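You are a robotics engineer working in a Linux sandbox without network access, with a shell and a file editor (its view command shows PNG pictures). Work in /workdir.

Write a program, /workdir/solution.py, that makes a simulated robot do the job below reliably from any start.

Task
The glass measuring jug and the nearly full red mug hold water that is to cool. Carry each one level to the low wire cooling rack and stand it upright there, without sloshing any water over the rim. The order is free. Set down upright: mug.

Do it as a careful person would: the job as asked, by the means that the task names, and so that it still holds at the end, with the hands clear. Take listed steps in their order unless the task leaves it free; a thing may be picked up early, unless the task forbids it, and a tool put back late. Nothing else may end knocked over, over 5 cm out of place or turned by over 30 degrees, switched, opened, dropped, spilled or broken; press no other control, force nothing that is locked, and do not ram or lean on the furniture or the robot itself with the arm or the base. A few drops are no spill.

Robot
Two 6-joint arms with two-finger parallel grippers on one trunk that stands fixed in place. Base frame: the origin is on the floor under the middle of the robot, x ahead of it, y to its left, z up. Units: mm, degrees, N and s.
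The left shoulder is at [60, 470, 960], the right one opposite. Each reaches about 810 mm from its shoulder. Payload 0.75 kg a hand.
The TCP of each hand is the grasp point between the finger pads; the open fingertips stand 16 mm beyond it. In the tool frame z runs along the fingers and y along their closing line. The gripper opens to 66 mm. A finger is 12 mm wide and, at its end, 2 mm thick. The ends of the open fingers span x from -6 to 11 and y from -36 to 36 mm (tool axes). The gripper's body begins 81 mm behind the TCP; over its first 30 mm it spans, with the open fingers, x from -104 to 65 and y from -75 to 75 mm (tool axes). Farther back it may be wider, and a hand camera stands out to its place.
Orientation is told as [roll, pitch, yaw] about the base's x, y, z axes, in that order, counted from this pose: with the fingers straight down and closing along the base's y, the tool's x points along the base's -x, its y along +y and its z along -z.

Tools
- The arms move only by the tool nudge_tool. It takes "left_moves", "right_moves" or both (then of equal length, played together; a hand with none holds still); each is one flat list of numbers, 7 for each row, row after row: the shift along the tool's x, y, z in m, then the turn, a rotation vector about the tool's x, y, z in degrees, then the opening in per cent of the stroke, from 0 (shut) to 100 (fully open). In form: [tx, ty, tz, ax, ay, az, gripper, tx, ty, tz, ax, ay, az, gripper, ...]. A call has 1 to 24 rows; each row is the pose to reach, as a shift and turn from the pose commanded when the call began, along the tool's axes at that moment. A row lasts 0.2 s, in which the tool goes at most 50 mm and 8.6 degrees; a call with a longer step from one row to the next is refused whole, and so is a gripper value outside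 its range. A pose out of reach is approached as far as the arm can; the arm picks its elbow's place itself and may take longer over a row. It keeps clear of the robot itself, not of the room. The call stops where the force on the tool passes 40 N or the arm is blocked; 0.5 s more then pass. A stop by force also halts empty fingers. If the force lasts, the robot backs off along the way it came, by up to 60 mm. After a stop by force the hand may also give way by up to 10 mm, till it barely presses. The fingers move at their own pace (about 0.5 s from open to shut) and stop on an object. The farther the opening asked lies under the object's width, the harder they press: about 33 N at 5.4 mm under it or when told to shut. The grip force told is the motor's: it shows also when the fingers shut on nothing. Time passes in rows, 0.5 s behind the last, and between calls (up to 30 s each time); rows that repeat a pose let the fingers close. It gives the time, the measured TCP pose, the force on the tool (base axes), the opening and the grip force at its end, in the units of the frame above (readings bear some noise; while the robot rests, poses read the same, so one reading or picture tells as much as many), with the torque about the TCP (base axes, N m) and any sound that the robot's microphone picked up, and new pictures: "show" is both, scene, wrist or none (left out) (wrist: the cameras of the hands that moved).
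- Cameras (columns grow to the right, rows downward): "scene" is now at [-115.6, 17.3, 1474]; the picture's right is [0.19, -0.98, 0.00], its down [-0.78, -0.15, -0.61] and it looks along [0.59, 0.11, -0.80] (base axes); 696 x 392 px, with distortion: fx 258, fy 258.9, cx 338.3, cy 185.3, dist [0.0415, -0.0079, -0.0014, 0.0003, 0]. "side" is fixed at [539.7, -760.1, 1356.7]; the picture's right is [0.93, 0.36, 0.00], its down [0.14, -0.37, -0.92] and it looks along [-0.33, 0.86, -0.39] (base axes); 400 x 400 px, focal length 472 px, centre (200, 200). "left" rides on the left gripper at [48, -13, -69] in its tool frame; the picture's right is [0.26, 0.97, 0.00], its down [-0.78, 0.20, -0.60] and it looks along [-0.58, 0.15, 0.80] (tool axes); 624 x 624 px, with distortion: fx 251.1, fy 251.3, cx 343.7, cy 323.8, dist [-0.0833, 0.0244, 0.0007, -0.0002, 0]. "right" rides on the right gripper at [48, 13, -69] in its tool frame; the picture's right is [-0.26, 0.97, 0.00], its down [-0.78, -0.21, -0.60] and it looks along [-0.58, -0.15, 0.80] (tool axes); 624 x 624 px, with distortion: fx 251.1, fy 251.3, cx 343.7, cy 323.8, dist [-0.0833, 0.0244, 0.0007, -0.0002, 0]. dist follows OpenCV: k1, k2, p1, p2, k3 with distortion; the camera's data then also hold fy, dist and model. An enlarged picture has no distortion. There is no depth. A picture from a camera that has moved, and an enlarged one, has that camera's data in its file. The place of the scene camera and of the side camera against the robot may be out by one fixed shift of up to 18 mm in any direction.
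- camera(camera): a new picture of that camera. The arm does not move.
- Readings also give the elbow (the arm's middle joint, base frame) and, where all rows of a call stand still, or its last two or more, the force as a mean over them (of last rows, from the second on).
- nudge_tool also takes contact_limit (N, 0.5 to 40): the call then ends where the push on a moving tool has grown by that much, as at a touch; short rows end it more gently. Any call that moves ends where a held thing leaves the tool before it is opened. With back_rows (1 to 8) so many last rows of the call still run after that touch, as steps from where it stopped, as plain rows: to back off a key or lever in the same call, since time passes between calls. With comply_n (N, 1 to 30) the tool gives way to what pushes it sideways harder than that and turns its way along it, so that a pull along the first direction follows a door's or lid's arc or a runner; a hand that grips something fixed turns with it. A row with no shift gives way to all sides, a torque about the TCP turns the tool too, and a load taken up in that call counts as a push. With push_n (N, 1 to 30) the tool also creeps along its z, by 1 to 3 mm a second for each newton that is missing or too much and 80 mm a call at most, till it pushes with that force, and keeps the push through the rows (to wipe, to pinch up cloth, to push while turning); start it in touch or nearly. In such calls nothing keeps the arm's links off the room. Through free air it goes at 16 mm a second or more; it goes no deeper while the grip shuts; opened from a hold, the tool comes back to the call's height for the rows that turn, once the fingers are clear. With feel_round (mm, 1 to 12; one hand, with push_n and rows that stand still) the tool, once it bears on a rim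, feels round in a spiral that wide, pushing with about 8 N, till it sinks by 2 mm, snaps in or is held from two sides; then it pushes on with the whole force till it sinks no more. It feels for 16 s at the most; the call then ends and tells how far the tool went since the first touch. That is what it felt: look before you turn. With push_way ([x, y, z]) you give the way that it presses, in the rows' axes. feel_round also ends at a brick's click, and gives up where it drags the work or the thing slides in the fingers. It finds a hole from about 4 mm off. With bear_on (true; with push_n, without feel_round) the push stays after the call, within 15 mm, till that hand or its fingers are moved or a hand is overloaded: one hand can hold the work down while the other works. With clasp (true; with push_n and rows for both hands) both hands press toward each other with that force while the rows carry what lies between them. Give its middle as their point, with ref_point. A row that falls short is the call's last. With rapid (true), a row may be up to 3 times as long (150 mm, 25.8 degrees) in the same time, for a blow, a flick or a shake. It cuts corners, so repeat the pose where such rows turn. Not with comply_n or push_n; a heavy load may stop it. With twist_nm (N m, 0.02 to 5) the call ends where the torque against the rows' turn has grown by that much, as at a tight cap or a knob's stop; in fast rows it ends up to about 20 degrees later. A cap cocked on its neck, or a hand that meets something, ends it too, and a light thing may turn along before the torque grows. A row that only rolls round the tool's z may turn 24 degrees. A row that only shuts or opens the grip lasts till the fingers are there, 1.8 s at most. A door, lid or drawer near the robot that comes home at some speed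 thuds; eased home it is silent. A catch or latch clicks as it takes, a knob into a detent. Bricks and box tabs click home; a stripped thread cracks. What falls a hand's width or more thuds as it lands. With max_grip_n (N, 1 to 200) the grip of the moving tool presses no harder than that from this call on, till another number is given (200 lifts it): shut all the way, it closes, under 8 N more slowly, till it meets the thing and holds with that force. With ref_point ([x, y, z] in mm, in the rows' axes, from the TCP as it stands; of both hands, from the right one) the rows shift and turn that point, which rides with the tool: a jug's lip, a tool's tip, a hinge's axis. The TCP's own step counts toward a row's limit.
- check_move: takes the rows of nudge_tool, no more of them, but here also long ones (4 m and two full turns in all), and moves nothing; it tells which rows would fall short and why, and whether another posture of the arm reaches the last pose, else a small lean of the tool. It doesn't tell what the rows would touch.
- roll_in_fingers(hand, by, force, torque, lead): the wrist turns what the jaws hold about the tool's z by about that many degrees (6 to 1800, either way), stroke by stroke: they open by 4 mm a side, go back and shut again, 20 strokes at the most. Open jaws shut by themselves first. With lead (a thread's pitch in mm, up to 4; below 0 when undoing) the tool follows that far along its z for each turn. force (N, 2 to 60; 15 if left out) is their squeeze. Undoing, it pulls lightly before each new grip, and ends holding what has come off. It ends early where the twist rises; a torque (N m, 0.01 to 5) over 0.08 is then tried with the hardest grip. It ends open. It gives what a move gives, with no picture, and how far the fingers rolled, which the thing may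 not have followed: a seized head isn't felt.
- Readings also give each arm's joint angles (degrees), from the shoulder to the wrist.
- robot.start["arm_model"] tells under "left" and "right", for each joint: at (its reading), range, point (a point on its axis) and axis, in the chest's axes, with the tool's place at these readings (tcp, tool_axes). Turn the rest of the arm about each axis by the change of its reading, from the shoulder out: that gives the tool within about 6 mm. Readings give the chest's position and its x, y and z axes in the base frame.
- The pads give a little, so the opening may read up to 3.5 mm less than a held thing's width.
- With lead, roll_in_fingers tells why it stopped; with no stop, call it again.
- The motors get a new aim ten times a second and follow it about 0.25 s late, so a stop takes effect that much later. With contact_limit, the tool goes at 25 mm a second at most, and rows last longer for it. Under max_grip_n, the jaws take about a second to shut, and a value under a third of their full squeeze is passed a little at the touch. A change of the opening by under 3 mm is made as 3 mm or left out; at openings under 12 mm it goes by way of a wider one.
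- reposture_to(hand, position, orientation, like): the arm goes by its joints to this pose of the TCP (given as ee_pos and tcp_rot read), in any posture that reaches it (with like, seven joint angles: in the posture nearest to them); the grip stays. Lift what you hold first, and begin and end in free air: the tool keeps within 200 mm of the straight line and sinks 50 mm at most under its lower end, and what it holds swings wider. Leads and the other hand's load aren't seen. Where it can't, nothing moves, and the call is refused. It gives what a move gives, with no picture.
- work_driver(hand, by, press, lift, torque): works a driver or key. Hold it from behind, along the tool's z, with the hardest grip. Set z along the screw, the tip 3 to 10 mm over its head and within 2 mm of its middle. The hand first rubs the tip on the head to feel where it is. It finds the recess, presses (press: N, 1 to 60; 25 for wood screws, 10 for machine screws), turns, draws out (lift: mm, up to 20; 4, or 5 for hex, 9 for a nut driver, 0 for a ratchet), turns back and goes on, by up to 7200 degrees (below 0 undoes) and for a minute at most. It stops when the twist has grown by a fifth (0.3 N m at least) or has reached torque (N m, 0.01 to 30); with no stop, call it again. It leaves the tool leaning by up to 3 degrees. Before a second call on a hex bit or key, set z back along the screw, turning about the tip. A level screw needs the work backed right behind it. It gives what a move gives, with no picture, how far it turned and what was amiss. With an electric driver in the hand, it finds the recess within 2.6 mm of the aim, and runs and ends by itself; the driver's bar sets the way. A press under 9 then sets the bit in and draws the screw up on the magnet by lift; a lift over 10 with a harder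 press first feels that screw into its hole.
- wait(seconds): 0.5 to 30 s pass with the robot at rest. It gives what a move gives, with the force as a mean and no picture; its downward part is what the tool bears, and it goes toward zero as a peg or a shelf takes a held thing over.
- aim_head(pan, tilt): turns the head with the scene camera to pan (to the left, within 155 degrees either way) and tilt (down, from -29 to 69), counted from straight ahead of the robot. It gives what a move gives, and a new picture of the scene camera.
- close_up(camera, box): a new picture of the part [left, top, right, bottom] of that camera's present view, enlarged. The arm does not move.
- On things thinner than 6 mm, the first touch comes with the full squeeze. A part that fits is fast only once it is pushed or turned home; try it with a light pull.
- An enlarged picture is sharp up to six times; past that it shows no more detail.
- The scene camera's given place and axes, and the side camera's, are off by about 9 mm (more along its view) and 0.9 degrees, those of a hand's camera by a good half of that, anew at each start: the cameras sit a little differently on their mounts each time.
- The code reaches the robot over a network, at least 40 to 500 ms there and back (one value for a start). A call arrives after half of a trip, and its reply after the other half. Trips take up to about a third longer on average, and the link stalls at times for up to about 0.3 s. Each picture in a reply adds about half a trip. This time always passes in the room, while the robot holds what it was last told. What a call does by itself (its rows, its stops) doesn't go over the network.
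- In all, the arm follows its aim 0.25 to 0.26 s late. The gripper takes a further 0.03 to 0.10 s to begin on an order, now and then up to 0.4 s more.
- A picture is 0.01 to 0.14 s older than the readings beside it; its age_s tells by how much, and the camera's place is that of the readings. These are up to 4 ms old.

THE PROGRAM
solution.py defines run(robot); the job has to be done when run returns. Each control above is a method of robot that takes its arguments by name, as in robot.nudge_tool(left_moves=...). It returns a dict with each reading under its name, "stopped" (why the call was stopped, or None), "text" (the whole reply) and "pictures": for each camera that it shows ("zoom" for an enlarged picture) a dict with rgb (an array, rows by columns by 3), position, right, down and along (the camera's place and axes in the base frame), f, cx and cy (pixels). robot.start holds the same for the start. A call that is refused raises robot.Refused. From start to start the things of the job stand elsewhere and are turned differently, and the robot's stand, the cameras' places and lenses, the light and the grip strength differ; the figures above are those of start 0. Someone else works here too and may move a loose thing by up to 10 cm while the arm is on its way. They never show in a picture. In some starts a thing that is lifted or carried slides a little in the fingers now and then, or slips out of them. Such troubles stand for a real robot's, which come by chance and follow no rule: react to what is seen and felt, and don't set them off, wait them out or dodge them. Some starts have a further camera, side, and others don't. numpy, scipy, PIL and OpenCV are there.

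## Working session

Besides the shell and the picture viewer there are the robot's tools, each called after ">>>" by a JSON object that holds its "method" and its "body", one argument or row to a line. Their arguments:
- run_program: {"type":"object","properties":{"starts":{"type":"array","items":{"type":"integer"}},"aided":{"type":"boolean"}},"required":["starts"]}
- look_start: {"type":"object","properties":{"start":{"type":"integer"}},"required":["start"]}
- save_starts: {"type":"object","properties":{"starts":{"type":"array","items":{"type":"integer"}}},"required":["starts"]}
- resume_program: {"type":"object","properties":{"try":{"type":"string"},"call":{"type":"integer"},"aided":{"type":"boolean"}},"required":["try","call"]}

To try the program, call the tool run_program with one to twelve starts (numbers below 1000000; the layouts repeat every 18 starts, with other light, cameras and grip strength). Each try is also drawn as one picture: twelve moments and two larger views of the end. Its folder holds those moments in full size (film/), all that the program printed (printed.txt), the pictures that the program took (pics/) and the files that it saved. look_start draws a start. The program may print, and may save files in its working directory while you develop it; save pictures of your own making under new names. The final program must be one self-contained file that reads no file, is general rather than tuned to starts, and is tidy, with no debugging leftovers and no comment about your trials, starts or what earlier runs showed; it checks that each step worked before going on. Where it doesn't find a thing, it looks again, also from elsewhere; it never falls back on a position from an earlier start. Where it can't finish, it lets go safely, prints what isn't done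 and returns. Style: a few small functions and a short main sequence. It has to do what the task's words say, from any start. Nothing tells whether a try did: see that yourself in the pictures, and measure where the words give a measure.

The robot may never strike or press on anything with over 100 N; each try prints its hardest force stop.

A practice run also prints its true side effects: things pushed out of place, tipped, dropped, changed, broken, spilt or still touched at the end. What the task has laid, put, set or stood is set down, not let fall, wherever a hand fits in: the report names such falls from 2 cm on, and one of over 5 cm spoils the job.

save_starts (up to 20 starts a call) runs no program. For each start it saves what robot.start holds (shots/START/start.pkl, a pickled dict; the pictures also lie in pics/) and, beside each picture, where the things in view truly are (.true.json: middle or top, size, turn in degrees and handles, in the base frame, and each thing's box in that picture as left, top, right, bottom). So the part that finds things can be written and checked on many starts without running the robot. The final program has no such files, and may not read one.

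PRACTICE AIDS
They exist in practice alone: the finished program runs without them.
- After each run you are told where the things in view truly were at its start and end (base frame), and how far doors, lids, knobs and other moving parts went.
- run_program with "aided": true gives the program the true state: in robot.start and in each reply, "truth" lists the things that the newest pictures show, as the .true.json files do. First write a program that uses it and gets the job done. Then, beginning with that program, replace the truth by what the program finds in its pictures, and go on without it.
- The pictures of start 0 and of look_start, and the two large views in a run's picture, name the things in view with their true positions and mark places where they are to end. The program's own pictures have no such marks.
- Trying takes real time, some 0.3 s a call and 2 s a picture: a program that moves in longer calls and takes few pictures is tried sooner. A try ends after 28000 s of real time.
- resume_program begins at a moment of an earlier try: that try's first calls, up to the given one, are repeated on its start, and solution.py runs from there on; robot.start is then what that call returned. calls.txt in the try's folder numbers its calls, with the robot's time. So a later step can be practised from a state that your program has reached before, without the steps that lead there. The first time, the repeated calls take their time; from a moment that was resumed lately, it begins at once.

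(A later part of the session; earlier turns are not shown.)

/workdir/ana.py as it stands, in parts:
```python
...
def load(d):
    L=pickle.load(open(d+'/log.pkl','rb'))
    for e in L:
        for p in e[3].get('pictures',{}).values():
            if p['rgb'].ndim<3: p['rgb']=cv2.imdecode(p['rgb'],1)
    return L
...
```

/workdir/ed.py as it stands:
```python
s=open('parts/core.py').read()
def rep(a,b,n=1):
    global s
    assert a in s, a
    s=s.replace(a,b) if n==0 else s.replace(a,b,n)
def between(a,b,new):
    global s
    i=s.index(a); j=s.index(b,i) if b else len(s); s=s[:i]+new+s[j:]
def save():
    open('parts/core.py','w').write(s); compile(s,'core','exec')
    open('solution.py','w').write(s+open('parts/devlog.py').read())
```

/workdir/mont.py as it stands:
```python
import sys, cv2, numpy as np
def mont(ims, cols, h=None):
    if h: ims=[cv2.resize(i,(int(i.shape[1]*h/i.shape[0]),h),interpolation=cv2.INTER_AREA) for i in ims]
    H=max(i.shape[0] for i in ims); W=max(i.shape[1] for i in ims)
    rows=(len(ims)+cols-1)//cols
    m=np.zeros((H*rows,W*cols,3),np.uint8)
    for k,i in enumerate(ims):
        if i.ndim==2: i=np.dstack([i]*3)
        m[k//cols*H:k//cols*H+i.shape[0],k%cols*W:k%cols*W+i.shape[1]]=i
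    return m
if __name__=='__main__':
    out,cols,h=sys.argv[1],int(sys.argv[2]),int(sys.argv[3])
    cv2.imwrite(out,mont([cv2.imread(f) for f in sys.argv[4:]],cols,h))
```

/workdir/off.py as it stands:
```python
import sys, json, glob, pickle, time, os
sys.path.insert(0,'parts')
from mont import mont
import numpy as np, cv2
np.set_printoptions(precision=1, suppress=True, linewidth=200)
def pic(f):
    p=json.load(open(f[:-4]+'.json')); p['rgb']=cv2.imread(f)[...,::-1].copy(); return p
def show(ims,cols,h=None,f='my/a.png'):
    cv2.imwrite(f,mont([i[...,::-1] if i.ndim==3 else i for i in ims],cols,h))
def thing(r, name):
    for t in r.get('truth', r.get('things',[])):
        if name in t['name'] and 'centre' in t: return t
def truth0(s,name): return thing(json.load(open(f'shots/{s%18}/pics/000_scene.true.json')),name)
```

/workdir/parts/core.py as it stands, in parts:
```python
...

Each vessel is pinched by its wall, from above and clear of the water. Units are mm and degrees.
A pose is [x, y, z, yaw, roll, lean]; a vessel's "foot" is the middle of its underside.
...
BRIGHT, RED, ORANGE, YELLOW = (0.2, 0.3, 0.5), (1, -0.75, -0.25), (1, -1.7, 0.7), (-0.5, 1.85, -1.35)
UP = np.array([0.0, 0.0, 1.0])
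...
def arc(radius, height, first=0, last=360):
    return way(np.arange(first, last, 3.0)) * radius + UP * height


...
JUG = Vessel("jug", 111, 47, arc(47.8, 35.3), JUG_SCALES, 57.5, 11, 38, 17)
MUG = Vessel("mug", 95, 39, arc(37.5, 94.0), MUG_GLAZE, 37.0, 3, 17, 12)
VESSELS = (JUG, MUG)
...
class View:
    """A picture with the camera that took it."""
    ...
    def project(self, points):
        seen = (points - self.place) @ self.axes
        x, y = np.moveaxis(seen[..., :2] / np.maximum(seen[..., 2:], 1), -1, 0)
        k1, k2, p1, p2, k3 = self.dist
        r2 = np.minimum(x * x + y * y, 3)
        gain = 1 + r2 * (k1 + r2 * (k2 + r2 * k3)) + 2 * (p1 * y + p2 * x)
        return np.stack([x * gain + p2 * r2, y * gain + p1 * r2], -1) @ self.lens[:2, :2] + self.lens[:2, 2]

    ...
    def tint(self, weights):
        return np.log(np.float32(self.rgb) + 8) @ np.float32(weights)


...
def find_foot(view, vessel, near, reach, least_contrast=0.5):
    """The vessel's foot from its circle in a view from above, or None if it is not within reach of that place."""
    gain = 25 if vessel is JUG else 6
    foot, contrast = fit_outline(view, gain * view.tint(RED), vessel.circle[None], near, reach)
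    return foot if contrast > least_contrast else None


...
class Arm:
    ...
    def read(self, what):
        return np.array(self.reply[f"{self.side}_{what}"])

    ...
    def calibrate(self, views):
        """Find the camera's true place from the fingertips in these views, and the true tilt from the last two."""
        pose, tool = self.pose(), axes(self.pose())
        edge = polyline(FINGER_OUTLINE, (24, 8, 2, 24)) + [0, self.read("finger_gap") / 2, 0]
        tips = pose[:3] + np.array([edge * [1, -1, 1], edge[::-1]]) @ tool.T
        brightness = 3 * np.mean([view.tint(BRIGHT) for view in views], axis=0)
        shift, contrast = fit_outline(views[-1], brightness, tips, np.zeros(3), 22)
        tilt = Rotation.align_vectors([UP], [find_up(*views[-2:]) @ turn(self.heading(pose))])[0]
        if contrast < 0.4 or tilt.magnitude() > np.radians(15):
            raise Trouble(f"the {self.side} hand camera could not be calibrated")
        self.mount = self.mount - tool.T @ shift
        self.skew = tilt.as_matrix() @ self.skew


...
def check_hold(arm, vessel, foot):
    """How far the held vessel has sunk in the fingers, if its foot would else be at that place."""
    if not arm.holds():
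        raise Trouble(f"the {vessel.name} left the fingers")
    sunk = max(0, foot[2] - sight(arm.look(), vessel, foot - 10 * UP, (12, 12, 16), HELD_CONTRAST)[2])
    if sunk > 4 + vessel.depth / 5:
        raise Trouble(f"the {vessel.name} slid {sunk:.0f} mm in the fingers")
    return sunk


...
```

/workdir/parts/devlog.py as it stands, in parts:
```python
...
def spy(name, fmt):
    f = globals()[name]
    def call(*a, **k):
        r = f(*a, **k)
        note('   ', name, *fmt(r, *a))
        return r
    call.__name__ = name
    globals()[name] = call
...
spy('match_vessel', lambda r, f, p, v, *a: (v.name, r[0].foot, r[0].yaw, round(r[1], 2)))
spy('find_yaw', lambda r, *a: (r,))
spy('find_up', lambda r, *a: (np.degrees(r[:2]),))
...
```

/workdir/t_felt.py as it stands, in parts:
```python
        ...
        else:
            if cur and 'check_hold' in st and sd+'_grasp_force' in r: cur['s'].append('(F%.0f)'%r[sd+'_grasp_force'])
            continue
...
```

```bash
cd /workdir && cat margin.py; echo ------; cat hop.py; echo -----; cat parts/inject_edge.py; grep -n -E "carry|fingers" runs/059_start310/notes.txt | cut -c1-170; grep -n "" runs/059_start310/calls.txt | sed -n 62,90p | cut -c1-120
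```

```text
import sys,numpy as np
sys.path.insert(0,'parts')
from core import *
def margin(s,jug,rack,mug):
    R=Spot(np.r_[rack[:2],910.],rack[2]); j=np.r_[jug[:2],0]+20*way(jug[2]); m=np.r_[mug[:2],0]-19*way(mug[2])
    print(s,'foot edge inside rack edge: jug %.0f mug %.0f'%(-outside_rack(R,j)-47,-outside_rack(R,m)-39),'apart %.0f'%np.linalg.norm(j-m),np.int32((j-R.foot)@turn(R.yaw))[:2],np.int32((m-R.foot)@turn(R.yaw))[:2])
for line in sys.stdin:
    v=np.float64(line.split()); margin(int(v[0]),v[1:4],v[4:7],v[7:10])
------
"""usage: hop.py TRY SIDE trial [trial ...]; trial = speed,rise_rows,release_row,clearance,nearer"""
import sys,pickle,numpy as np
d,side=sys.argv[1:3]
L=pickle.load(open(f'runs/{d}/log.pkl','rb'))
P=lambda r:{side+'_ee_pos':r[side+'_ee_pos'],side+'_tcp_rot':r[side+'_tcp_rot']}
mv=[(i,st,r) for i,(n,st,kw,r) in enumerate(L) if n=='nudge_tool' and side+'_moves' in kw]
k=max(j for j,(i,st,r) in enumerate(mv) if 'carry_leg' in st)
z0=[r for i,st,r in mv[:k] if 'pinch' in st][-1][side+'_ee_pos'][2]
print('resume at call',mv[k][0])
src=open('final_v2.py').read().replace('eased(rows / 4)','eased(rows / RISE)')
open('/tmp/hop_trials','w').write('\n'.join(sys.argv[3:]))
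open('solution.py','w').write(src+f'''
def run(robot):
    global RISE
    t=open('/tmp/hop_trials').read().split(); open('/tmp/hop_trials','w').write('\\n'.join(t[1:]))
    speed,RISE,row,clear,nearer=map(float,t[0].split(','))
    side={side!r}
    robot.start['arm_model']={{side:{{'point':[0,[60,470 if side=='left' else -470,0]]}}}} if 'arm_model' not in robot.start else robot.start['arm_model']
    arm=Arm(robot,side); arm.opening=0; now=arm.reading()
    def rd(r):
        arm.reply=r; x=arm.reading(); arm.reply=robot.start; return x
    arm.aim=rd({P(mv[k-2][2])}); arm.advance(now); goal=rd({P(mv[k][2])}); goal[2]={z0}+18+clear
    if nearer:
        p=now+(goal-now)*nearer/np.linalg.norm((goal-now)[:2]); p[2]={z0}+12; arm.move(p,60)
    play=arm.play
    def p2(aims,op):
        print('trial',t[0],'rows',len(aims),end=' ')
        play(aims,[19 if i>=row else 0 for i in range(len(aims))])
    arm.play=p2
    attempt(Arm.move,arm,goal,speed); arm.play=play
    def tell():
        for x in robot.camera(camera='scene')['truth']:
            if ('jug' if side=='left' else 'mug') in x['name']: print(x['centre'],'tilt',x['tilt'],end=' ')
    print('F %.0f'%np.linalg.norm(arm.read('contact_force')),end=' '); tell()
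    if row<50:
        arm.fingers(30,40,50); arm.move(raised(arm.pose(),40),40); tell()
''')
-----

_play = Arm.play
DONE = []
def play(self, aims, openings):
    st = [f.name for f in traceback.extract_stack()]
    if not DONE and 'carry_leg' in st and self.side == 'left' and aims[-1][2] - self.aim[2] > 10 and len(aims) > 12:
        DONE.append(1)
        share = 0.28 + 0.22 * (abs(sum(self.robot.start['left_ee_pos'])) * 7.3 % 1)
        k = int(share * len(aims))
        note('INJECT at row', k, 'of', len(aims))
        _play(self, aims[:k + 4], [0] * k + [35, 35, 0, 0])
        raise Trouble('injected drop')
    _play(self, aims, openings)
Arm.play = play
23:#22 38s l transfer>pinch>fingers [426.2 335.1 996.5] j [  1 101  69 163] |F| 5 Fz 4 gap 5.2  [481. 365. 965.] 159.0 tilt 0
25:#24 39s l carry>settle>move [ 425.   335.6 1004.1] j [  1  99  71 163] |F| 17 Fz -16 gap 5.2  [479. 365. 973.] 159.0 tilt 1
26:#25 40s l carry>settle>move [ 425.5  334.3 1005.1] j [  1  99  71 163] |F| 16 Fz -16 gap 5.2  [480. 364. 974.] 159.0 tilt 1
29:#28 46s l carry>carry_leg>move [ 403.7  332.9 1011.2] j [ -2 102  72  82] |F| 20 Fz -13 gap 5.2  [456. 288. 985.] 91.0 tilt 3
30:#29 47s l carry>carry_leg>move [ 403.4  332.8 1010.2] j [ -2 102  72  80] |F| 19 Fz -12 gap 5.2  [455. 287. 983.] 90.0 tilt 3
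33:#32 50s l carry>carry_leg>move [ 373.1  154.  1031.7] j [ 10  83  76 110] |F| 24 Fz -14 gap 5.2  [ 421.  106. 1004.] 89.0 tilt 1
44:#43 62s l attempt>let_go>fingers [ 375.1  152.8 1011.8] j [ 10  86  72 110] |F| 6 Fz 3 gap 33.2  [424. 105. 983.] 89.0 tilt 0
69:#67 98s r transfer>pinch>fingers [ 383.6 -353.3 1001.7] j [  -8  111   65 -154] |F| 6 Fz 6 gap 5.2  [ 371. -314.  958.] -172.0 tilt 2
71:#69 100s r carry>settle>move [ 383.  -353.5 1009.5] j [  -8  110   68 -154] |F| 15 Fz -15 gap 5.2  [ 370. -315.  966.] -172.0 tilt 1
72:#70 101s r carry>settle>move [ 384.  -353.8 1013.7] j [  -8  109   68 -154] |F| 14 Fz -14 gap 5.2  [ 371. -315.  970.] -172.0 tilt 2
75:#73 103s r carry>carry_leg>move [ 396.6 -289.5 1015.9] j [  -2  102   68 -152] |F| 18 Fz -10 gap 5.2  [ 380. -251.  972.] -166.0 tilt 2
78:#76 106s r carry>carry_leg>move [ 424.2 -118.6 1028.1] j [  23   64   82 -135] |F| 28 Fz -14 gap 5.2  [406. -79. 983.] -166.0 tilt 1
86:#84 115s r attempt>let_go>fingers [ 424.6 -117.4 1021.2] j [  22   66   80 -135] |F| 12 Fz -4 gap 33.2  [406. -77. 975.] -166.0 tilt 0
62:62 92.5 s nudge_tool
63:63 92.6 s camera
64:64 94.1 s nudge_tool
65:65 94.2 s camera
66:66 95.7 s nudge_tool
67:67 98.5 s nudge_tool
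68:68 98.6 s camera
69:69 100.0 s nudge_tool
70:70 101.0 s nudge_tool
71:71 101.0 s close_up
72:72 101.3 s camera
73:73 103.4 s nudge_tool
74:74 103.5 s close_up
75:75 103.8 s camera
76:76 105.9 s nudge_tool
77:77 106.0 s close_up
78:78 107.4 s nudge_tool
79:79 108.5 s nudge_tool
80:80 109.7 s nudge_tool
81:81 110.9 s nudge_tool
82:82 112.0 s nudge_tool
83:83 113.1 s nudge_tool
84:84 115.0 s nudge_tool
85:85 116.8 s nudge_tool
86:86 116.9 s camera
87:87 119.8 s nudge_tool
88:88 125.2 s nudge_tool
89:89 129.0 s nudge_tool
90:90 130.0 s aim_head
```

```bash
cd /workdir && python3 - <<'E'
from ed import *
rep('brightness = 3 * np.mean([view.tint(BRIGHT) for view in views], axis=0)','brightness = 3 * np.max([view.tint(BRIGHT) for view in views], axis=0)')
rep('if contrast < 0.4 or tilt','if contrast < 0.55 or tilt')
save()
E
cat > weak.py <<'E'
"""usage: weak.py TRY SIDE grip [grip ...]"""
import sys,pickle,numpy as np
d,side=sys.argv[1:3]
L=pickle.load(open(f'runs/{d}/log.pkl','rb'))
P=lambda r:{side+'_ee_pos':r[side+'_ee_pos'],side+'_tcp_rot':r[side+'_tcp_rot']}
mv=[(i,st,r) for i,(n,st,kw,r) in enumerate(L) if n=='nudge_tool' and side+'_moves' in kw]
k=max(j for j,(i,st,r) in enumerate(mv) if 'carry_leg' in st)
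print('resume at call',mv[k][0])
open('/tmp/hop_trials','w').write('\n'.join(sys.argv[3:]))
open('solution.py','w').write(open('parts/core.py').read()+f'''
def run(robot):
    t=open('/tmp/hop_trials').read().split(); open('/tmp/hop_trials','w').write('\\n'.join(t[1:]))
    side={side!r}
    def tell(r):
        for x in robot.camera(camera='scene')['truth']:
            if ('jug' if side=='left' else 'mug') in x['name']: print('F',r[side+'_grasp_force'],'gap',r[side+'_finger_gap'],'hand-centre %.1f'%(r[side+'_ee_pos'][2]-x['centre'][2]),'tilt',x['tilt'],r['stopped'])
    tell(robot.nudge_tool(**{{side+'_moves':[0]*7*5}},max_grip_n=float(t[0])))
    tell(robot.nudge_tool(**{L[mv[k][0]][2]!r}))
''')
E
python3 weak.py 059_start310 right 19 16 13
```

```text
resume at call 75
```

>>> {"method": "resume_program", "body": {
  "try": "059_start310",
  "call": 75,
  "aided": true
}}

```text
start 310: the program ran to its end; ended at 108 s after 4 calls; force stops 0; side effects: mug is still touched; picture: runs/060_start310/film.png
truly, at the start (base frame, mm): glass measuring jug middle [480.0, 365.0, 965.0], turned 160.0 degrees; cooling rack top [450.0, 0.0, 928.0], turned -90.0 degrees; mug middle [370.0, -313.0, 957.0], turned -171.0 degrees; cooling rack middle [450.0, 0.0, 919.0], turned -90.0 degrees
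truly, at the end (base frame, mm): glass measuring jug middle [424.0, 105.0, 983.0], turned 89.0 degrees; cooling rack top [450.0, 0.0, 928.0], turned -90.0 degrees; mug middle [407.0, -79.0, 984.0], turned -166.0 degrees; cooling rack middle [450.0, 0.0, 919.0], turned -90.0 degrees; oblong cake pan middle [835.0, -168.0, 953.0], turned -87.0 degrees
truly, parts that move: stand mixer whisk turns from 0 (shut) to 360 (open) degrees: 0 at the start, 0 to 0 on the way, 0 at the end; stand mixer speed dial turns from 0 (shut) to 180 (open) degrees: 0 at the start, 0 to 0 on the way, 0 at the end; near left burner knob turns from 0 (shut) to 200 (open) degrees: 0 at the start, 0 to 0 on the way, 0 at the end
F 24.9 gap 5.2 hand-centre 44.0 tilt 2 None
F 24.7 gap 5.2 hand-centre 45.0 tilt 1 None
```

>>> {"method": "resume_program", "body": {
  "try": "059_start310",
  "call": 75,
  "aided": true
}}

```text
start 310: the program ran to its end; ended at 108 s after 4 calls; force stops 0; side effects: mug is still touched; picture: runs/061_start310/film.png
truly, at the start (base frame, mm): glass measuring jug middle [480.0, 365.0, 965.0], turned 160.0 degrees; cooling rack top [450.0, 0.0, 928.0], turned -90.0 degrees; mug middle [370.0, -313.0, 957.0], turned -171.0 degrees; cooling rack middle [450.0, 0.0, 919.0], turned -90.0 degrees
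truly, at the end (base frame, mm): glass measuring jug middle [424.0, 105.0, 983.0], turned 89.0 degrees; cooling rack top [450.0, 0.0, 928.0], turned -90.0 degrees; mug middle [408.0, -80.0, 983.0], turned -165.0 degrees; cooling rack middle [450.0, 0.0, 919.0], turned -90.0 degrees; oblong cake pan middle [835.0, -168.0, 953.0], turned -87.0 degrees
F 16.1 gap 5.5 hand-centre 44.1 tilt 1 None
F 15.9 gap 5.5 hand-centre 46.8 tilt 1 None
```

>>> {"method": "resume_program", "body": {
  "try": "059_start310",
  "call": 75,
  "aided": true
}}

```text
start 310: the program ran to its end; ended at 108 s after 4 calls; force stops 0; side effects: mug is still touched; picture: runs/062_start310/film.png
truly, at the start (base frame, mm): glass measuring jug middle [480.0, 365.0, 965.0], turned 160.0 degrees; cooling rack top [450.0, 0.0, 928.0], turned -90.0 degrees; mug middle [370.0, -313.0, 957.0], turned -171.0 degrees; cooling rack middle [450.0, 0.0, 919.0], turned -90.0 degrees
truly, at the end (base frame, mm): glass measuring jug middle [424.0, 105.0, 983.0], turned 89.0 degrees; cooling rack top [450.0, 0.0, 928.0], turned -90.0 degrees; mug middle [408.0, -81.0, 977.0], turned -167.0 degrees; cooling rack middle [450.0, 0.0, 919.0], turned -90.0 degrees; oblong cake pan middle [835.0, -168.0, 953.0], turned -87.0 degrees
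F 13.8 gap 5.5 hand-centre 45.1 tilt 1 None
F 14.5 gap 6.0 hand-centre 53.0 tilt 3 None
```

```bash
cd /workdir && ls runs/059_start310/pics | grep right.png | tr '\n' ' '; cat > v_w.py <<'E'
from off import *
from core import *
ims=[]
for d in ('059_start310','059_start309','059_start306'):
    fs=sorted(glob.glob(f'runs/{d}/pics/*_right.png'))
    for f in (fs[3],fs[6],fs[8]):
        v=View(pic(f))
        t=thing(pickle.load(open(f'runs/{d}/log.pkl','rb'))[3][3],'mug') or truth0(int(d[-3:]),'mug')
        foot=find_foot(v,MUG,np.r_[t['centre'][:2],910.],(60,60,24),0.3)
        c=v.project(foot+UP*90); r=np.ptp(v.project(foot+MUG.circle),axis=0).max()*0.65
        k=500/(2*r); M=np.array([[k,0,250-k*c[0]],[0,k,250-k*c[1]]])
        im=cv2.warpAffine(v.rgb,M,(500,500),flags=cv2.INTER_CUBIC)
        for h,col in ((95,(0,0,255)),(78,(0,255,0)),(70,(255,0,255))):
            for p in v.project(foot+arc(35,h))[::5]: cv2.circle(im,tuple(np.int32(M@np.r_[p,1])),1,col,-1)
        ims.append(im)
show(ims,3,500)
E
python3 v_w.py
```

```text
000_right.png 064_right.png 068_right.png 071_right.png 073_right.png 074_right.png 077_right.png 079_right.png 083_right.png 087_right.png 090_right.png 104_right.png 
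```

View /workdir/my/a.png

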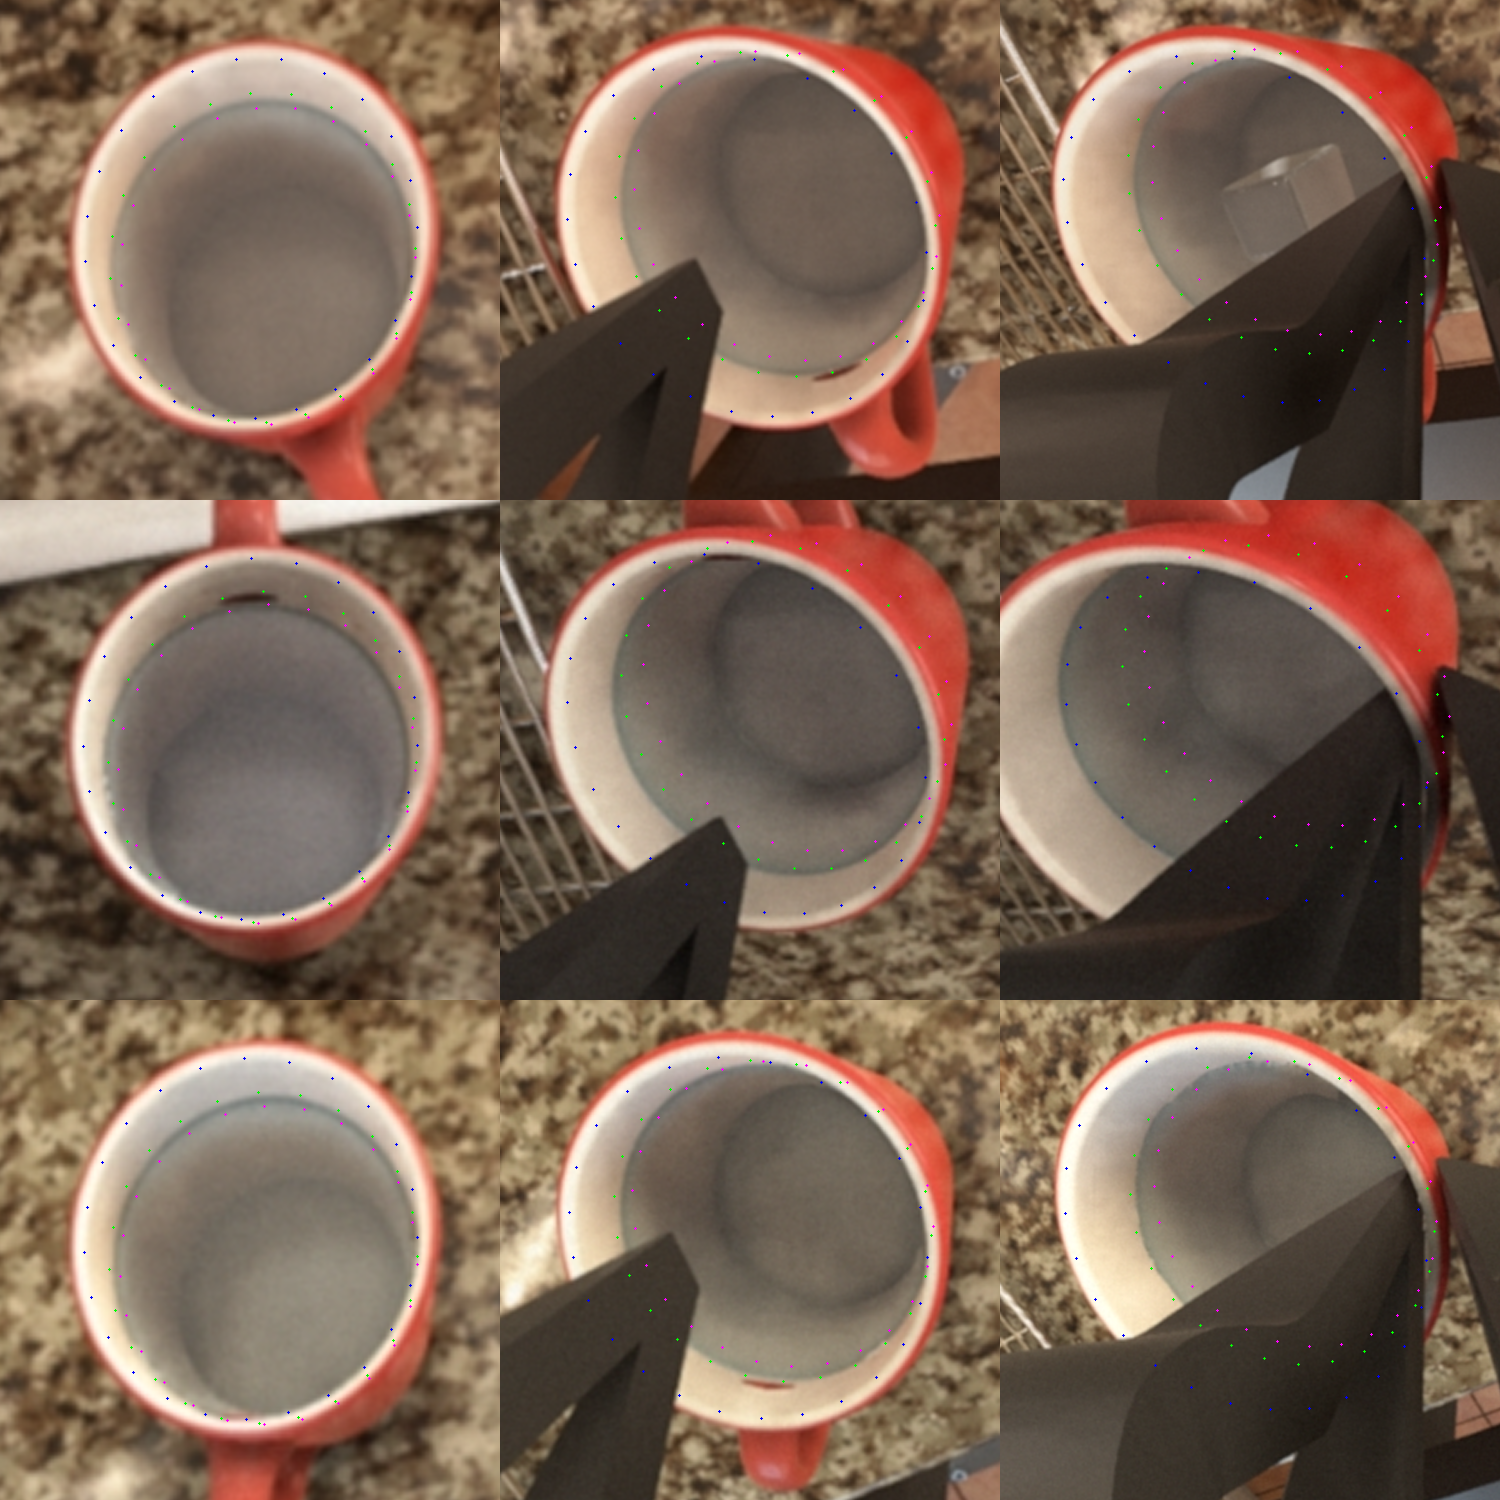

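```bash
cd /workdir && python3 - <<'E'
d=open('parts/devlog.py').read()
if 'check_hold' not in d:
    d=d.replace("spy('find_yaw'","spy('check_hold', lambda r, arm, v, f: (v.name, f'sunk {r:.1f}'))\nspy('find_yaw'")
    open('parts/devlog.py','w').write(d)
from ed import *
rep('MUG_GLAZE, 37.0, 3, 17, 12)','MUG_GLAZE, 37.0, 3, 19, 12)')
rep('if sunk > 4 + vessel.depth / 5:','if sunk > vessel.depth / 4:')
rep('Each vessel is pinched by its wall, from above and clear of the water.','Each vessel is pinched by its wall, between the rim and the water line.')
save()
E
```

```text
(no output)
```

>>> {"method": "run_program", "body": {
  "starts": [314,315,316,317,318,319,320,321,322,323,307,309],
  "aided": true
}}

```text
start 314: the program ran to its end; ended at 157 s after 89 calls; force stops 0; side effects: none; picture: runs/063_start314/film.png
truly, at the start (base frame, mm): glass measuring jug middle [517.0, 370.0, 965.0], turned 90.0 degrees; cooling rack top [435.0, 34.0, 928.0], turned -77.0 degrees; mug middle [511.0, -264.0, 957.0], turned -92.0 degrees; cooling rack middle [435.0, 34.0, 919.0], turned -77.0 degrees
truly, at the end (base frame, mm): glass measuring jug middle [331.0, 93.0, 983.0], turned 61.0 degrees; cooling rack top [435.0, 34.0, 928.0], turned -77.0 degrees; mug middle [395.0, -112.0, 975.0], turned -88.0 degrees
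truly, parts that move: near left burner knob turns from 0 (shut) to 200 (open) degrees: 0 at the start, 0 to 0 on the way, 0 at the end; stand mixer whisk turns from 0 (shut) to 360 (open) degrees: 0 at the start, 0 to 0 on the way, 0 at the end; stand mixer speed dial turns from 0 (shut) to 180 (open) degrees: 0 at the start, 0 to 0 on the way, 0 at the end; near right burner knob turns from 0 (shut) to 200 (open) degrees: 0 at the start, 0 to 0 on the way, 0 at the end

start 315: the program ran to its end; ended at 149 s after 96 calls; force stops 0; side effects: none; picture: runs/063_start315/film.png
truly, at the start (base frame, mm): glass measuring jug middle [432.0, 469.0, 965.0], turned 163.0 degrees; cooling rack top [445.0, 116.0, 928.0], turned 97.0 degrees; mug middle [521.0, -227.0, 957.0], turned -16.0 degrees; cooling rack middle [445.0, 116.0, 919.0], turned 97.0 degrees
truly, at the end (base frame, mm): glass measuring jug middle [374.0, 189.0, 983.0], turned 87.0 degrees; cooling rack top [445.0, 116.0, 928.0], turned 97.0 degrees; mug middle [417.0, 14.0, 975.0], turned 10.0 degrees
truly, parts that move: near left burner knob turns from 0 (shut) to 200 (open) degrees: 0 at the start, 0 to 0 on the way, 0 at the end; stand mixer whisk turns from 0 (shut) to 360 (open) degrees: 0 at the start, 0 to 0 on the way, 0 at the end

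start 316: the program ran to its end; ended at 150 s after 102 calls; force stops 0; side effects: none; picture: runs/063_start316/film.png
truly, at the start (base frame, mm): glass measuring jug middle [446.0, 437.0, 965.0], turned 74.0 degrees; cooling rack top [400.0, 50.0, 928.0], turned -90.0 degrees; mug middle [490.0, -307.0, 957.0], turned -84.0 degrees; cooling rack middle [400.0, 50.0, 919.0], turned -90.0 degrees
truly, at the end (base frame, mm): glass measuring jug middle [363.0, 147.0, 983.0], turned 62.0 degrees; cooling rack top [400.0, 50.0, 928.0], turned -90.0 degrees; mug middle [373.0, -69.0, 975.0], turned -89.0 degrees; clear bowl cover middle [710.0, 591.0, 1142.0], turned -90.0 degrees; near left burner knob middle [621.0, -619.0, 926.0], turned to 0.0 degrees (shut 0.0, open 200.0); stand mixer whisk middle [710.0, 597.0, 1314.0], turned to 0.0 degrees (shut 0.0, open 360.0); steel mixer bowl middle [718.0, 566.0, 1029.0], turned -71.0 degrees
truly, parts that move: stand mixer whisk turns from 0 (shut) to 360 (open) degrees: 0 at the start, 0 to 0 on the way, 0 at the end; near left burner knob turns from 0 (shut) to 200 (open) degrees: 0 at the start, 0 to 0 on the way, 0 at the end; stand mixer speed dial turns from 0 (shut) to 180 (open) degrees: 0 at the start, 0 to 0 on the way, 0 at the end; stand mixer head turns from 0 (shut) to 58 (open) degrees: 58 at the start, 58 to 58 on the way, 58 at the end; near right burner knob turns from 0 (shut) to 200 (open) degrees: 0 at the start, 0 to 0 on the way, 0 at the end

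start 317: the program ran to its end; ended at 166 s after 90 calls; force stops 0; side effects: none; picture: runs/063_start317/film.png
truly, at the start (base frame, mm): glass measuring jug middle [446.0, 316.0, 965.0], turned 82.0 degrees; cooling rack top [394.0, -42.0, 928.0], turned -74.0 degrees; mug middle [311.0, -346.0, 957.0], turned -86.0 degrees; cooling rack middle [394.0, -42.0, 919.0], turned -74.0 degrees
truly, at the end (base frame, mm): glass measuring jug middle [314.0, 17.0, 983.0], turned 70.0 degrees; cooling rack top [394.0, -42.0, 928.0], turned -74.0 degrees; mug middle [377.0, -184.0, 975.0], turned -86.0 degrees; stand mixer speed dial middle [655.0, 712.0, 1080.0], turned to 0.0 degrees (shut 0.0, open 180.0); clear bowl cover middle [710.0, 491.0, 1142.0], turned -90.0 degrees; milk pan middle [710.0, -515.0, 973.0], turned 45.0 degrees; stand mixer whisk middle [710.0, 497.0, 1314.0], turned to 0.0 degrees (shut 0.0, open 360.0); near left burner knob middle [621.0, -719.0, 926.0], turned to 0.0 degrees (shut 0.0, open 200.0); steel mixer bowl middle [719.0, 466.0, 1029.0], turned -71.0 degrees
truly, parts that move: stand mixer speed dial turns from 0 (shut) to 180 (open) degrees: 0 at the start, 0 to 0 on the way, 0 at the end; near left burner knob turns from 0 (shut) to 200 (open) degrees: 0 at the start, 0 to 0 on the way, 0 at the end; stand mixer whisk turns from 0 (shut) to 360 (open) degrees: 0 at the start, 0 to 0 on the way, 0 at the end; stand mixer head turns from 0 (shut) to 58 (open) degrees: 58 at the start, 58 to 58 on the way, 58 at the end

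start 318: the program ran to its end; ended at 219 s after 139 calls; force stops 0; side effects: none; picture: runs/063_start318/film.png
truly, at the start (base frame, mm): glass measuring jug middle [398.0, 459.0, 965.0], turned -13.0 degrees; cooling rack top [397.0, -25.0, 928.0], turned 85.0 degrees; mug middle [363.0, -299.0, 957.0], turned 9.0 degrees; cooling rack middle [397.0, -25.0, 919.0], turned 85.0 degrees
truly, at the end (base frame, mm): glass measuring jug middle [373.0, 104.0, 983.0], turned -109.0 degrees; cooling rack top [397.0, -25.0, 928.0], turned 85.0 degrees; mug middle [361.0, -106.0, 975.0], turned 5.0 degrees; clear bowl cover middle [710.0, 541.0, 1142.0], turned -90.0 degrees; near left burner knob middle [621.0, -669.0, 926.0], turned to 0.0 degrees (shut 0.0, open 200.0); stand mixer speed dial middle [655.0, 762.0, 1080.0], turned to 0.0 degrees (shut 0.0, open 180.0); stand mixer whisk middle [710.0, 547.0, 1314.0], turned to 0.0 degrees (shut 0.0, open 360.0); milk pan middle [710.0, -465.0, 973.0], turned 45.0 degrees; steel mixer bowl middle [718.0, 516.0, 1029.0], turned -71.0 degrees
truly, parts that move: stand mixer speed dial turns from 0 (shut) to 180 (open) degrees: 0 at the start, 0 to 0 on the way, 0 at the end; stand mixer whisk turns from 0 (shut) to 360 (open) degrees: 0 at the start, 0 to 0 on the way, 0 at the end; near left burner knob turns from 0 (shut) to 200 (open) degrees: 0 at the start, 0 to 0 on the way, 0 at the end
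transfer: the jug slid 13 mm in the fingers

start 319: the program ran to its end; ended at 137 s after 92 calls; force stops 0; side effects: none; picture: runs/063_start319/film.png
truly, at the start (base frame, mm): glass measuring jug middle [425.0, 399.0, 965.0], turned 107.0 degrees; cooling rack top [383.0, 66.0, 928.0], turned 96.0 degrees; mug middle [310.0, -273.0, 957.0], turned -56.0 degrees; cooling rack middle [383.0, 66.0, 919.0], turned 96.0 degrees
truly, at the end (base frame, mm): glass measuring jug middle [326.0, 166.0, 983.0], turned 80.0 degrees; cooling rack top [383.0, 66.0, 928.0], turned 96.0 degrees; mug middle [368.0, -41.0, 975.0], turned -54.0 degrees; clear bowl cover middle [710.0, 591.0, 1142.0], turned -90.0 degrees; near left burner knob middle [621.0, -619.0, 926.0], turned to 0.0 degrees (shut 0.0, open 200.0); stand mixer whisk middle [710.0, 597.0, 1314.0], turned to 0.0 degrees (shut 0.0, open 360.0); steel mixer bowl middle [719.0, 566.0, 1029.0], turned -71.0 degrees; milk pan middle [710.0, -415.0, 973.0], turned 45.0 degrees
truly, parts that move: stand mixer whisk turns from 0 (shut) to 360 (open) degrees: 0 at the start, 0 to 0 on the way, 0 at the end; near left burner knob turns from 0 (shut) to 200 (open) degrees: 0 at the start, 0 to 0 on the way, 0 at the end; stand mixer speed dial turns from 0 (shut) to 180 (open) degrees: 0 at the start, 0 to 0 on the way, 0 at the end

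start 320: the program ran to its end; ended at 335 s after 207 calls; force stops 0; side effects: none; picture: runs/063_start320/film.png
truly, at the start (base frame, mm): glass measuring jug middle [437.0, 417.0, 965.0], turned 34.0 degrees; cooling rack top [450.0, 50.0, 928.0], turned -90.0 degrees; mug middle [388.0, -315.0, 957.0], turned -174.0 degrees; cooling rack middle [450.0, 50.0, 919.0], turned -90.0 degrees
truly, at the end (base frame, mm): glass measuring jug middle [386.0, 138.0, 983.0], turned 37.0 degrees; cooling rack top [450.0, 50.0, 928.0], turned -90.0 degrees; mug middle [380.0, -60.0, 975.0], turned -177.0 degrees
truly, parts that move: stand mixer whisk turns from 0 (shut) to 360 (open) degrees: 0 at the start, 0 to 0 on the way, 0 at the end; stand mixer speed dial turns from 0 (shut) to 180 (open) degrees: 0 at the start, 0 to 0 on the way, 0 at the end; near left burner knob turns from 0 (shut) to 200 (open) degrees: 0 at the start, 0 to 0 on the way, 0 at the end
transfer: the jug slid 15 mm in the fingers
transfer: the jug slid 13 mm in the fingers
transfer: the jug slid 11 mm in the fingers

start 321: the program ran to its end; ended at 125 s after 92 calls; force stops 0; side effects: none; picture: runs/063_start321/film.png
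truly, at the start (base frame, mm): glass measuring jug middle [457.0, 381.0, 965.0], turned -123.0 degrees; cooling rack top [450.0, 50.0, 928.0], turned -90.0 degrees; mug middle [417.0, -279.0, 957.0], turned -69.0 degrees; cooling rack middle [450.0, 50.0, 919.0], turned -90.0 degrees
truly, at the end (base frame, mm): glass measuring jug middle [445.0, 164.0, 983.0], turned -122.0 degrees; cooling rack top [450.0, 50.0, 928.0], turned -90.0 degrees; mug middle [442.0, -84.0, 975.0], turned -83.0 degrees
truly, parts that move: stand mixer whisk turns from 0 (shut) to 360 (open) degrees: 0 at the start, 0 to 0 on the way, 0 at the end; near left burner knob turns from 0 (shut) to 200 (open) degrees: 0 at the start, 0 to 0 on the way, 0 at the end

start 322: the program ran to its end; ended at 135 s after 90 calls; force stops 0; side effects: none; picture: runs/063_start322/film.png
truly, at the start (base frame, mm): glass measuring jug middle [350.0, 535.0, 965.0], turned -78.0 degrees; cooling rack top [400.0, 140.0, 928.0], turned 73.0 degrees; mug middle [308.0, -159.0, 957.0], turned 175.0 degrees; cooling rack middle [400.0, 140.0, 919.0], turned 73.0 degrees; near left burner knob middle [621.0, -569.0, 926.0], turned to 0.0 degrees (shut 0.0, open 200.0); milk pan middle [710.0, -365.0, 973.0], turned 45.0 degrees
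truly, at the end (base frame, mm): glass measuring jug middle [391.0, 278.0, 983.0], turned -88.0 degrees; cooling rack top [400.0, 140.0, 928.0], turned 73.0 degrees; mug middle [316.0, 55.0, 975.0], turned -165.0 degrees; near left burner knob middle [621.0, -569.0, 926.0], turned to 0.0 degrees (shut 0.0, open 200.0); clear bowl cover middle [710.0, 641.0, 1142.0], turned -90.0 degrees; stand mixer whisk middle [710.0, 647.0, 1314.0], turned to 0.0 degrees (shut 0.0, open 360.0); steel mixer bowl middle [718.0, 616.0, 1029.0], turned -71.0 degrees
truly, parts that move: near left burner knob turns from 0 (shut) to 200 (open) degrees: 0 at the start, 0 to 0 on the way, 0 at the end; stand mixer whisk turns from 0 (shut) to 360 (open) degrees: 0 at the start, 0 to 0 on the way, 0 at the end; stand mixer speed dial turns from 0 (shut) to 180 (open) degrees: 0 at the start, 0 to 0 on the way, 0 at the end

start 323: the program ran to its end; ended at 151 s after 93 calls; force stops 0; side effects: none; picture: runs/063_start323/film.png
truly, at the start (base frame, mm): glass measuring jug middle [550.0, 345.0, 965.0], turned -111.0 degrees; cooling rack top [468.0, -15.0, 928.0], turned -92.0 degrees; mug middle [455.0, -329.0, 957.0], turned 27.0 degrees; cooling rack middle [468.0, -15.0, 919.0], turned -92.0 degrees
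truly, at the end (base frame, mm): glass measuring jug middle [427.0, 133.0, 983.0], turned -105.0 degrees; cooling rack top [468.0, -15.0, 928.0], turned -92.0 degrees; mug middle [420.0, -71.0, 975.0], turned 77.0 degrees
truly, parts that move: stand mixer whisk turns from 0 (shut) to 360 (open) degrees: 0 at the start, 0 to 0 on the way, 0 at the end; stand mixer speed dial turns from 0 (shut) to 180 (open) degrees: 0 at the start, 0 to 0 on the way, 0 at the end; stand mixer head turns from 0 (shut) to 58 (open) degrees: 58 at the start, 58 to 58 on the way, 58 at the end

start 307: the program ran to its end; ended at 149 s after 97 calls; force stops 0; side effects: none; picture: runs/063_start307/film.png
truly, at the start (base frame, mm): glass measuring jug middle [365.0, 503.0, 965.0], turned 108.0 degrees; cooling rack top [374.0, 133.0, 928.0], turned -85.0 degrees; mug middle [440.0, -171.0, 957.0], turned -123.0 degrees; cooling rack middle [374.0, 133.0, 919.0], turned -85.0 degrees; near left burner knob middle [621.0, -569.0, 926.0], turned to 0.0 degrees (shut 0.0, open 200.0); milk pan middle [710.0, -365.0, 973.0], turned 45.0 degrees
truly, at the end (base frame, mm): glass measuring jug middle [336.0, 217.0, 983.0], turned 88.0 degrees; cooling rack top [374.0, 133.0, 928.0], turned -85.0 degrees; mug middle [353.0, 19.0, 975.0], turned -99.0 degrees; near left burner knob middle [621.0, -569.0, 926.0], turned to 0.0 degrees (shut 0.0, open 200.0); clear bowl cover middle [710.0, 641.0, 1142.0], turned -90.0 degrees; stand mixer whisk middle [710.0, 647.0, 1314.0], turned to 0.0 degrees (shut 0.0, open 360.0); steel mixer bowl middle [718.0, 616.0, 1029.0], turned -71.0 degrees
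truly, parts that move: near left burner knob turns from 0 (shut) to 200 (open) degrees: 0 at the start, 0 to 0 on the way, 0 at the end; stand mixer whisk turns from 0 (shut) to 360 (open) degrees: 0 at the start, 0 to 0 on the way, 0 at the end; stand mixer speed dial turns from 0 (shut) to 180 (open) degrees: 0 at the start, 0 to 0 on the way, 0 at the end

start 309: the program ran to its end; ended at 240 s after 132 calls; force stops 0; side effects: none; picture: runs/063_start309/film.png
truly, at the start (base frame, mm): glass measuring jug middle [392.0, 449.0, 965.0], turned 135.0 degrees; cooling rack top [403.0, 30.0, 928.0], turned -87.0 degrees; mug middle [467.0, -265.0, 957.0], turned -5.0 degrees; cooling rack middle [403.0, 30.0, 919.0], turned -87.0 degrees
truly, at the end (base frame, mm): glass measuring jug middle [338.0, 130.0, 983.0], turned 74.0 degrees; cooling rack top [403.0, 30.0, 928.0], turned -87.0 degrees; mug middle [365.0, -58.0, 975.0], turned 7.0 degrees; clear bowl cover middle [710.0, 591.0, 1142.0], turned -90.0 degrees; near left burner knob middle [621.0, -619.0, 926.0], turned to 0.0 degrees (shut 0.0, open 200.0); stand mixer whisk middle [710.0, 597.0, 1314.0], turned to 0.0 degrees (shut 0.0, open 360.0); steel mixer bowl middle [718.0, 566.0, 1029.0], turned -71.0 degrees; milk pan middle [710.0, -415.0, 973.0], turned 45.0 degrees
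truly, parts that move: stand mixer whisk turns from 0 (shut) to 360 (open) degrees: 0 at the start, 0 to 0 on the way, 0 at the end; near left burner knob turns from 0 (shut) to 200 (open) degrees: 0 at the start, 0 to 0 on the way, 0 at the end; stand mixer speed dial turns from 0 (shut) to 180 (open) degrees: 0 at the start, 0 to 0 on the way, 0 at the end; near right burner knob turns from 0 (shut) to 200 (open) degrees: 0 at the start, 0 to 0 on the way, 0 at the end
transfer: the mug slid 5 mm in the fingers
```

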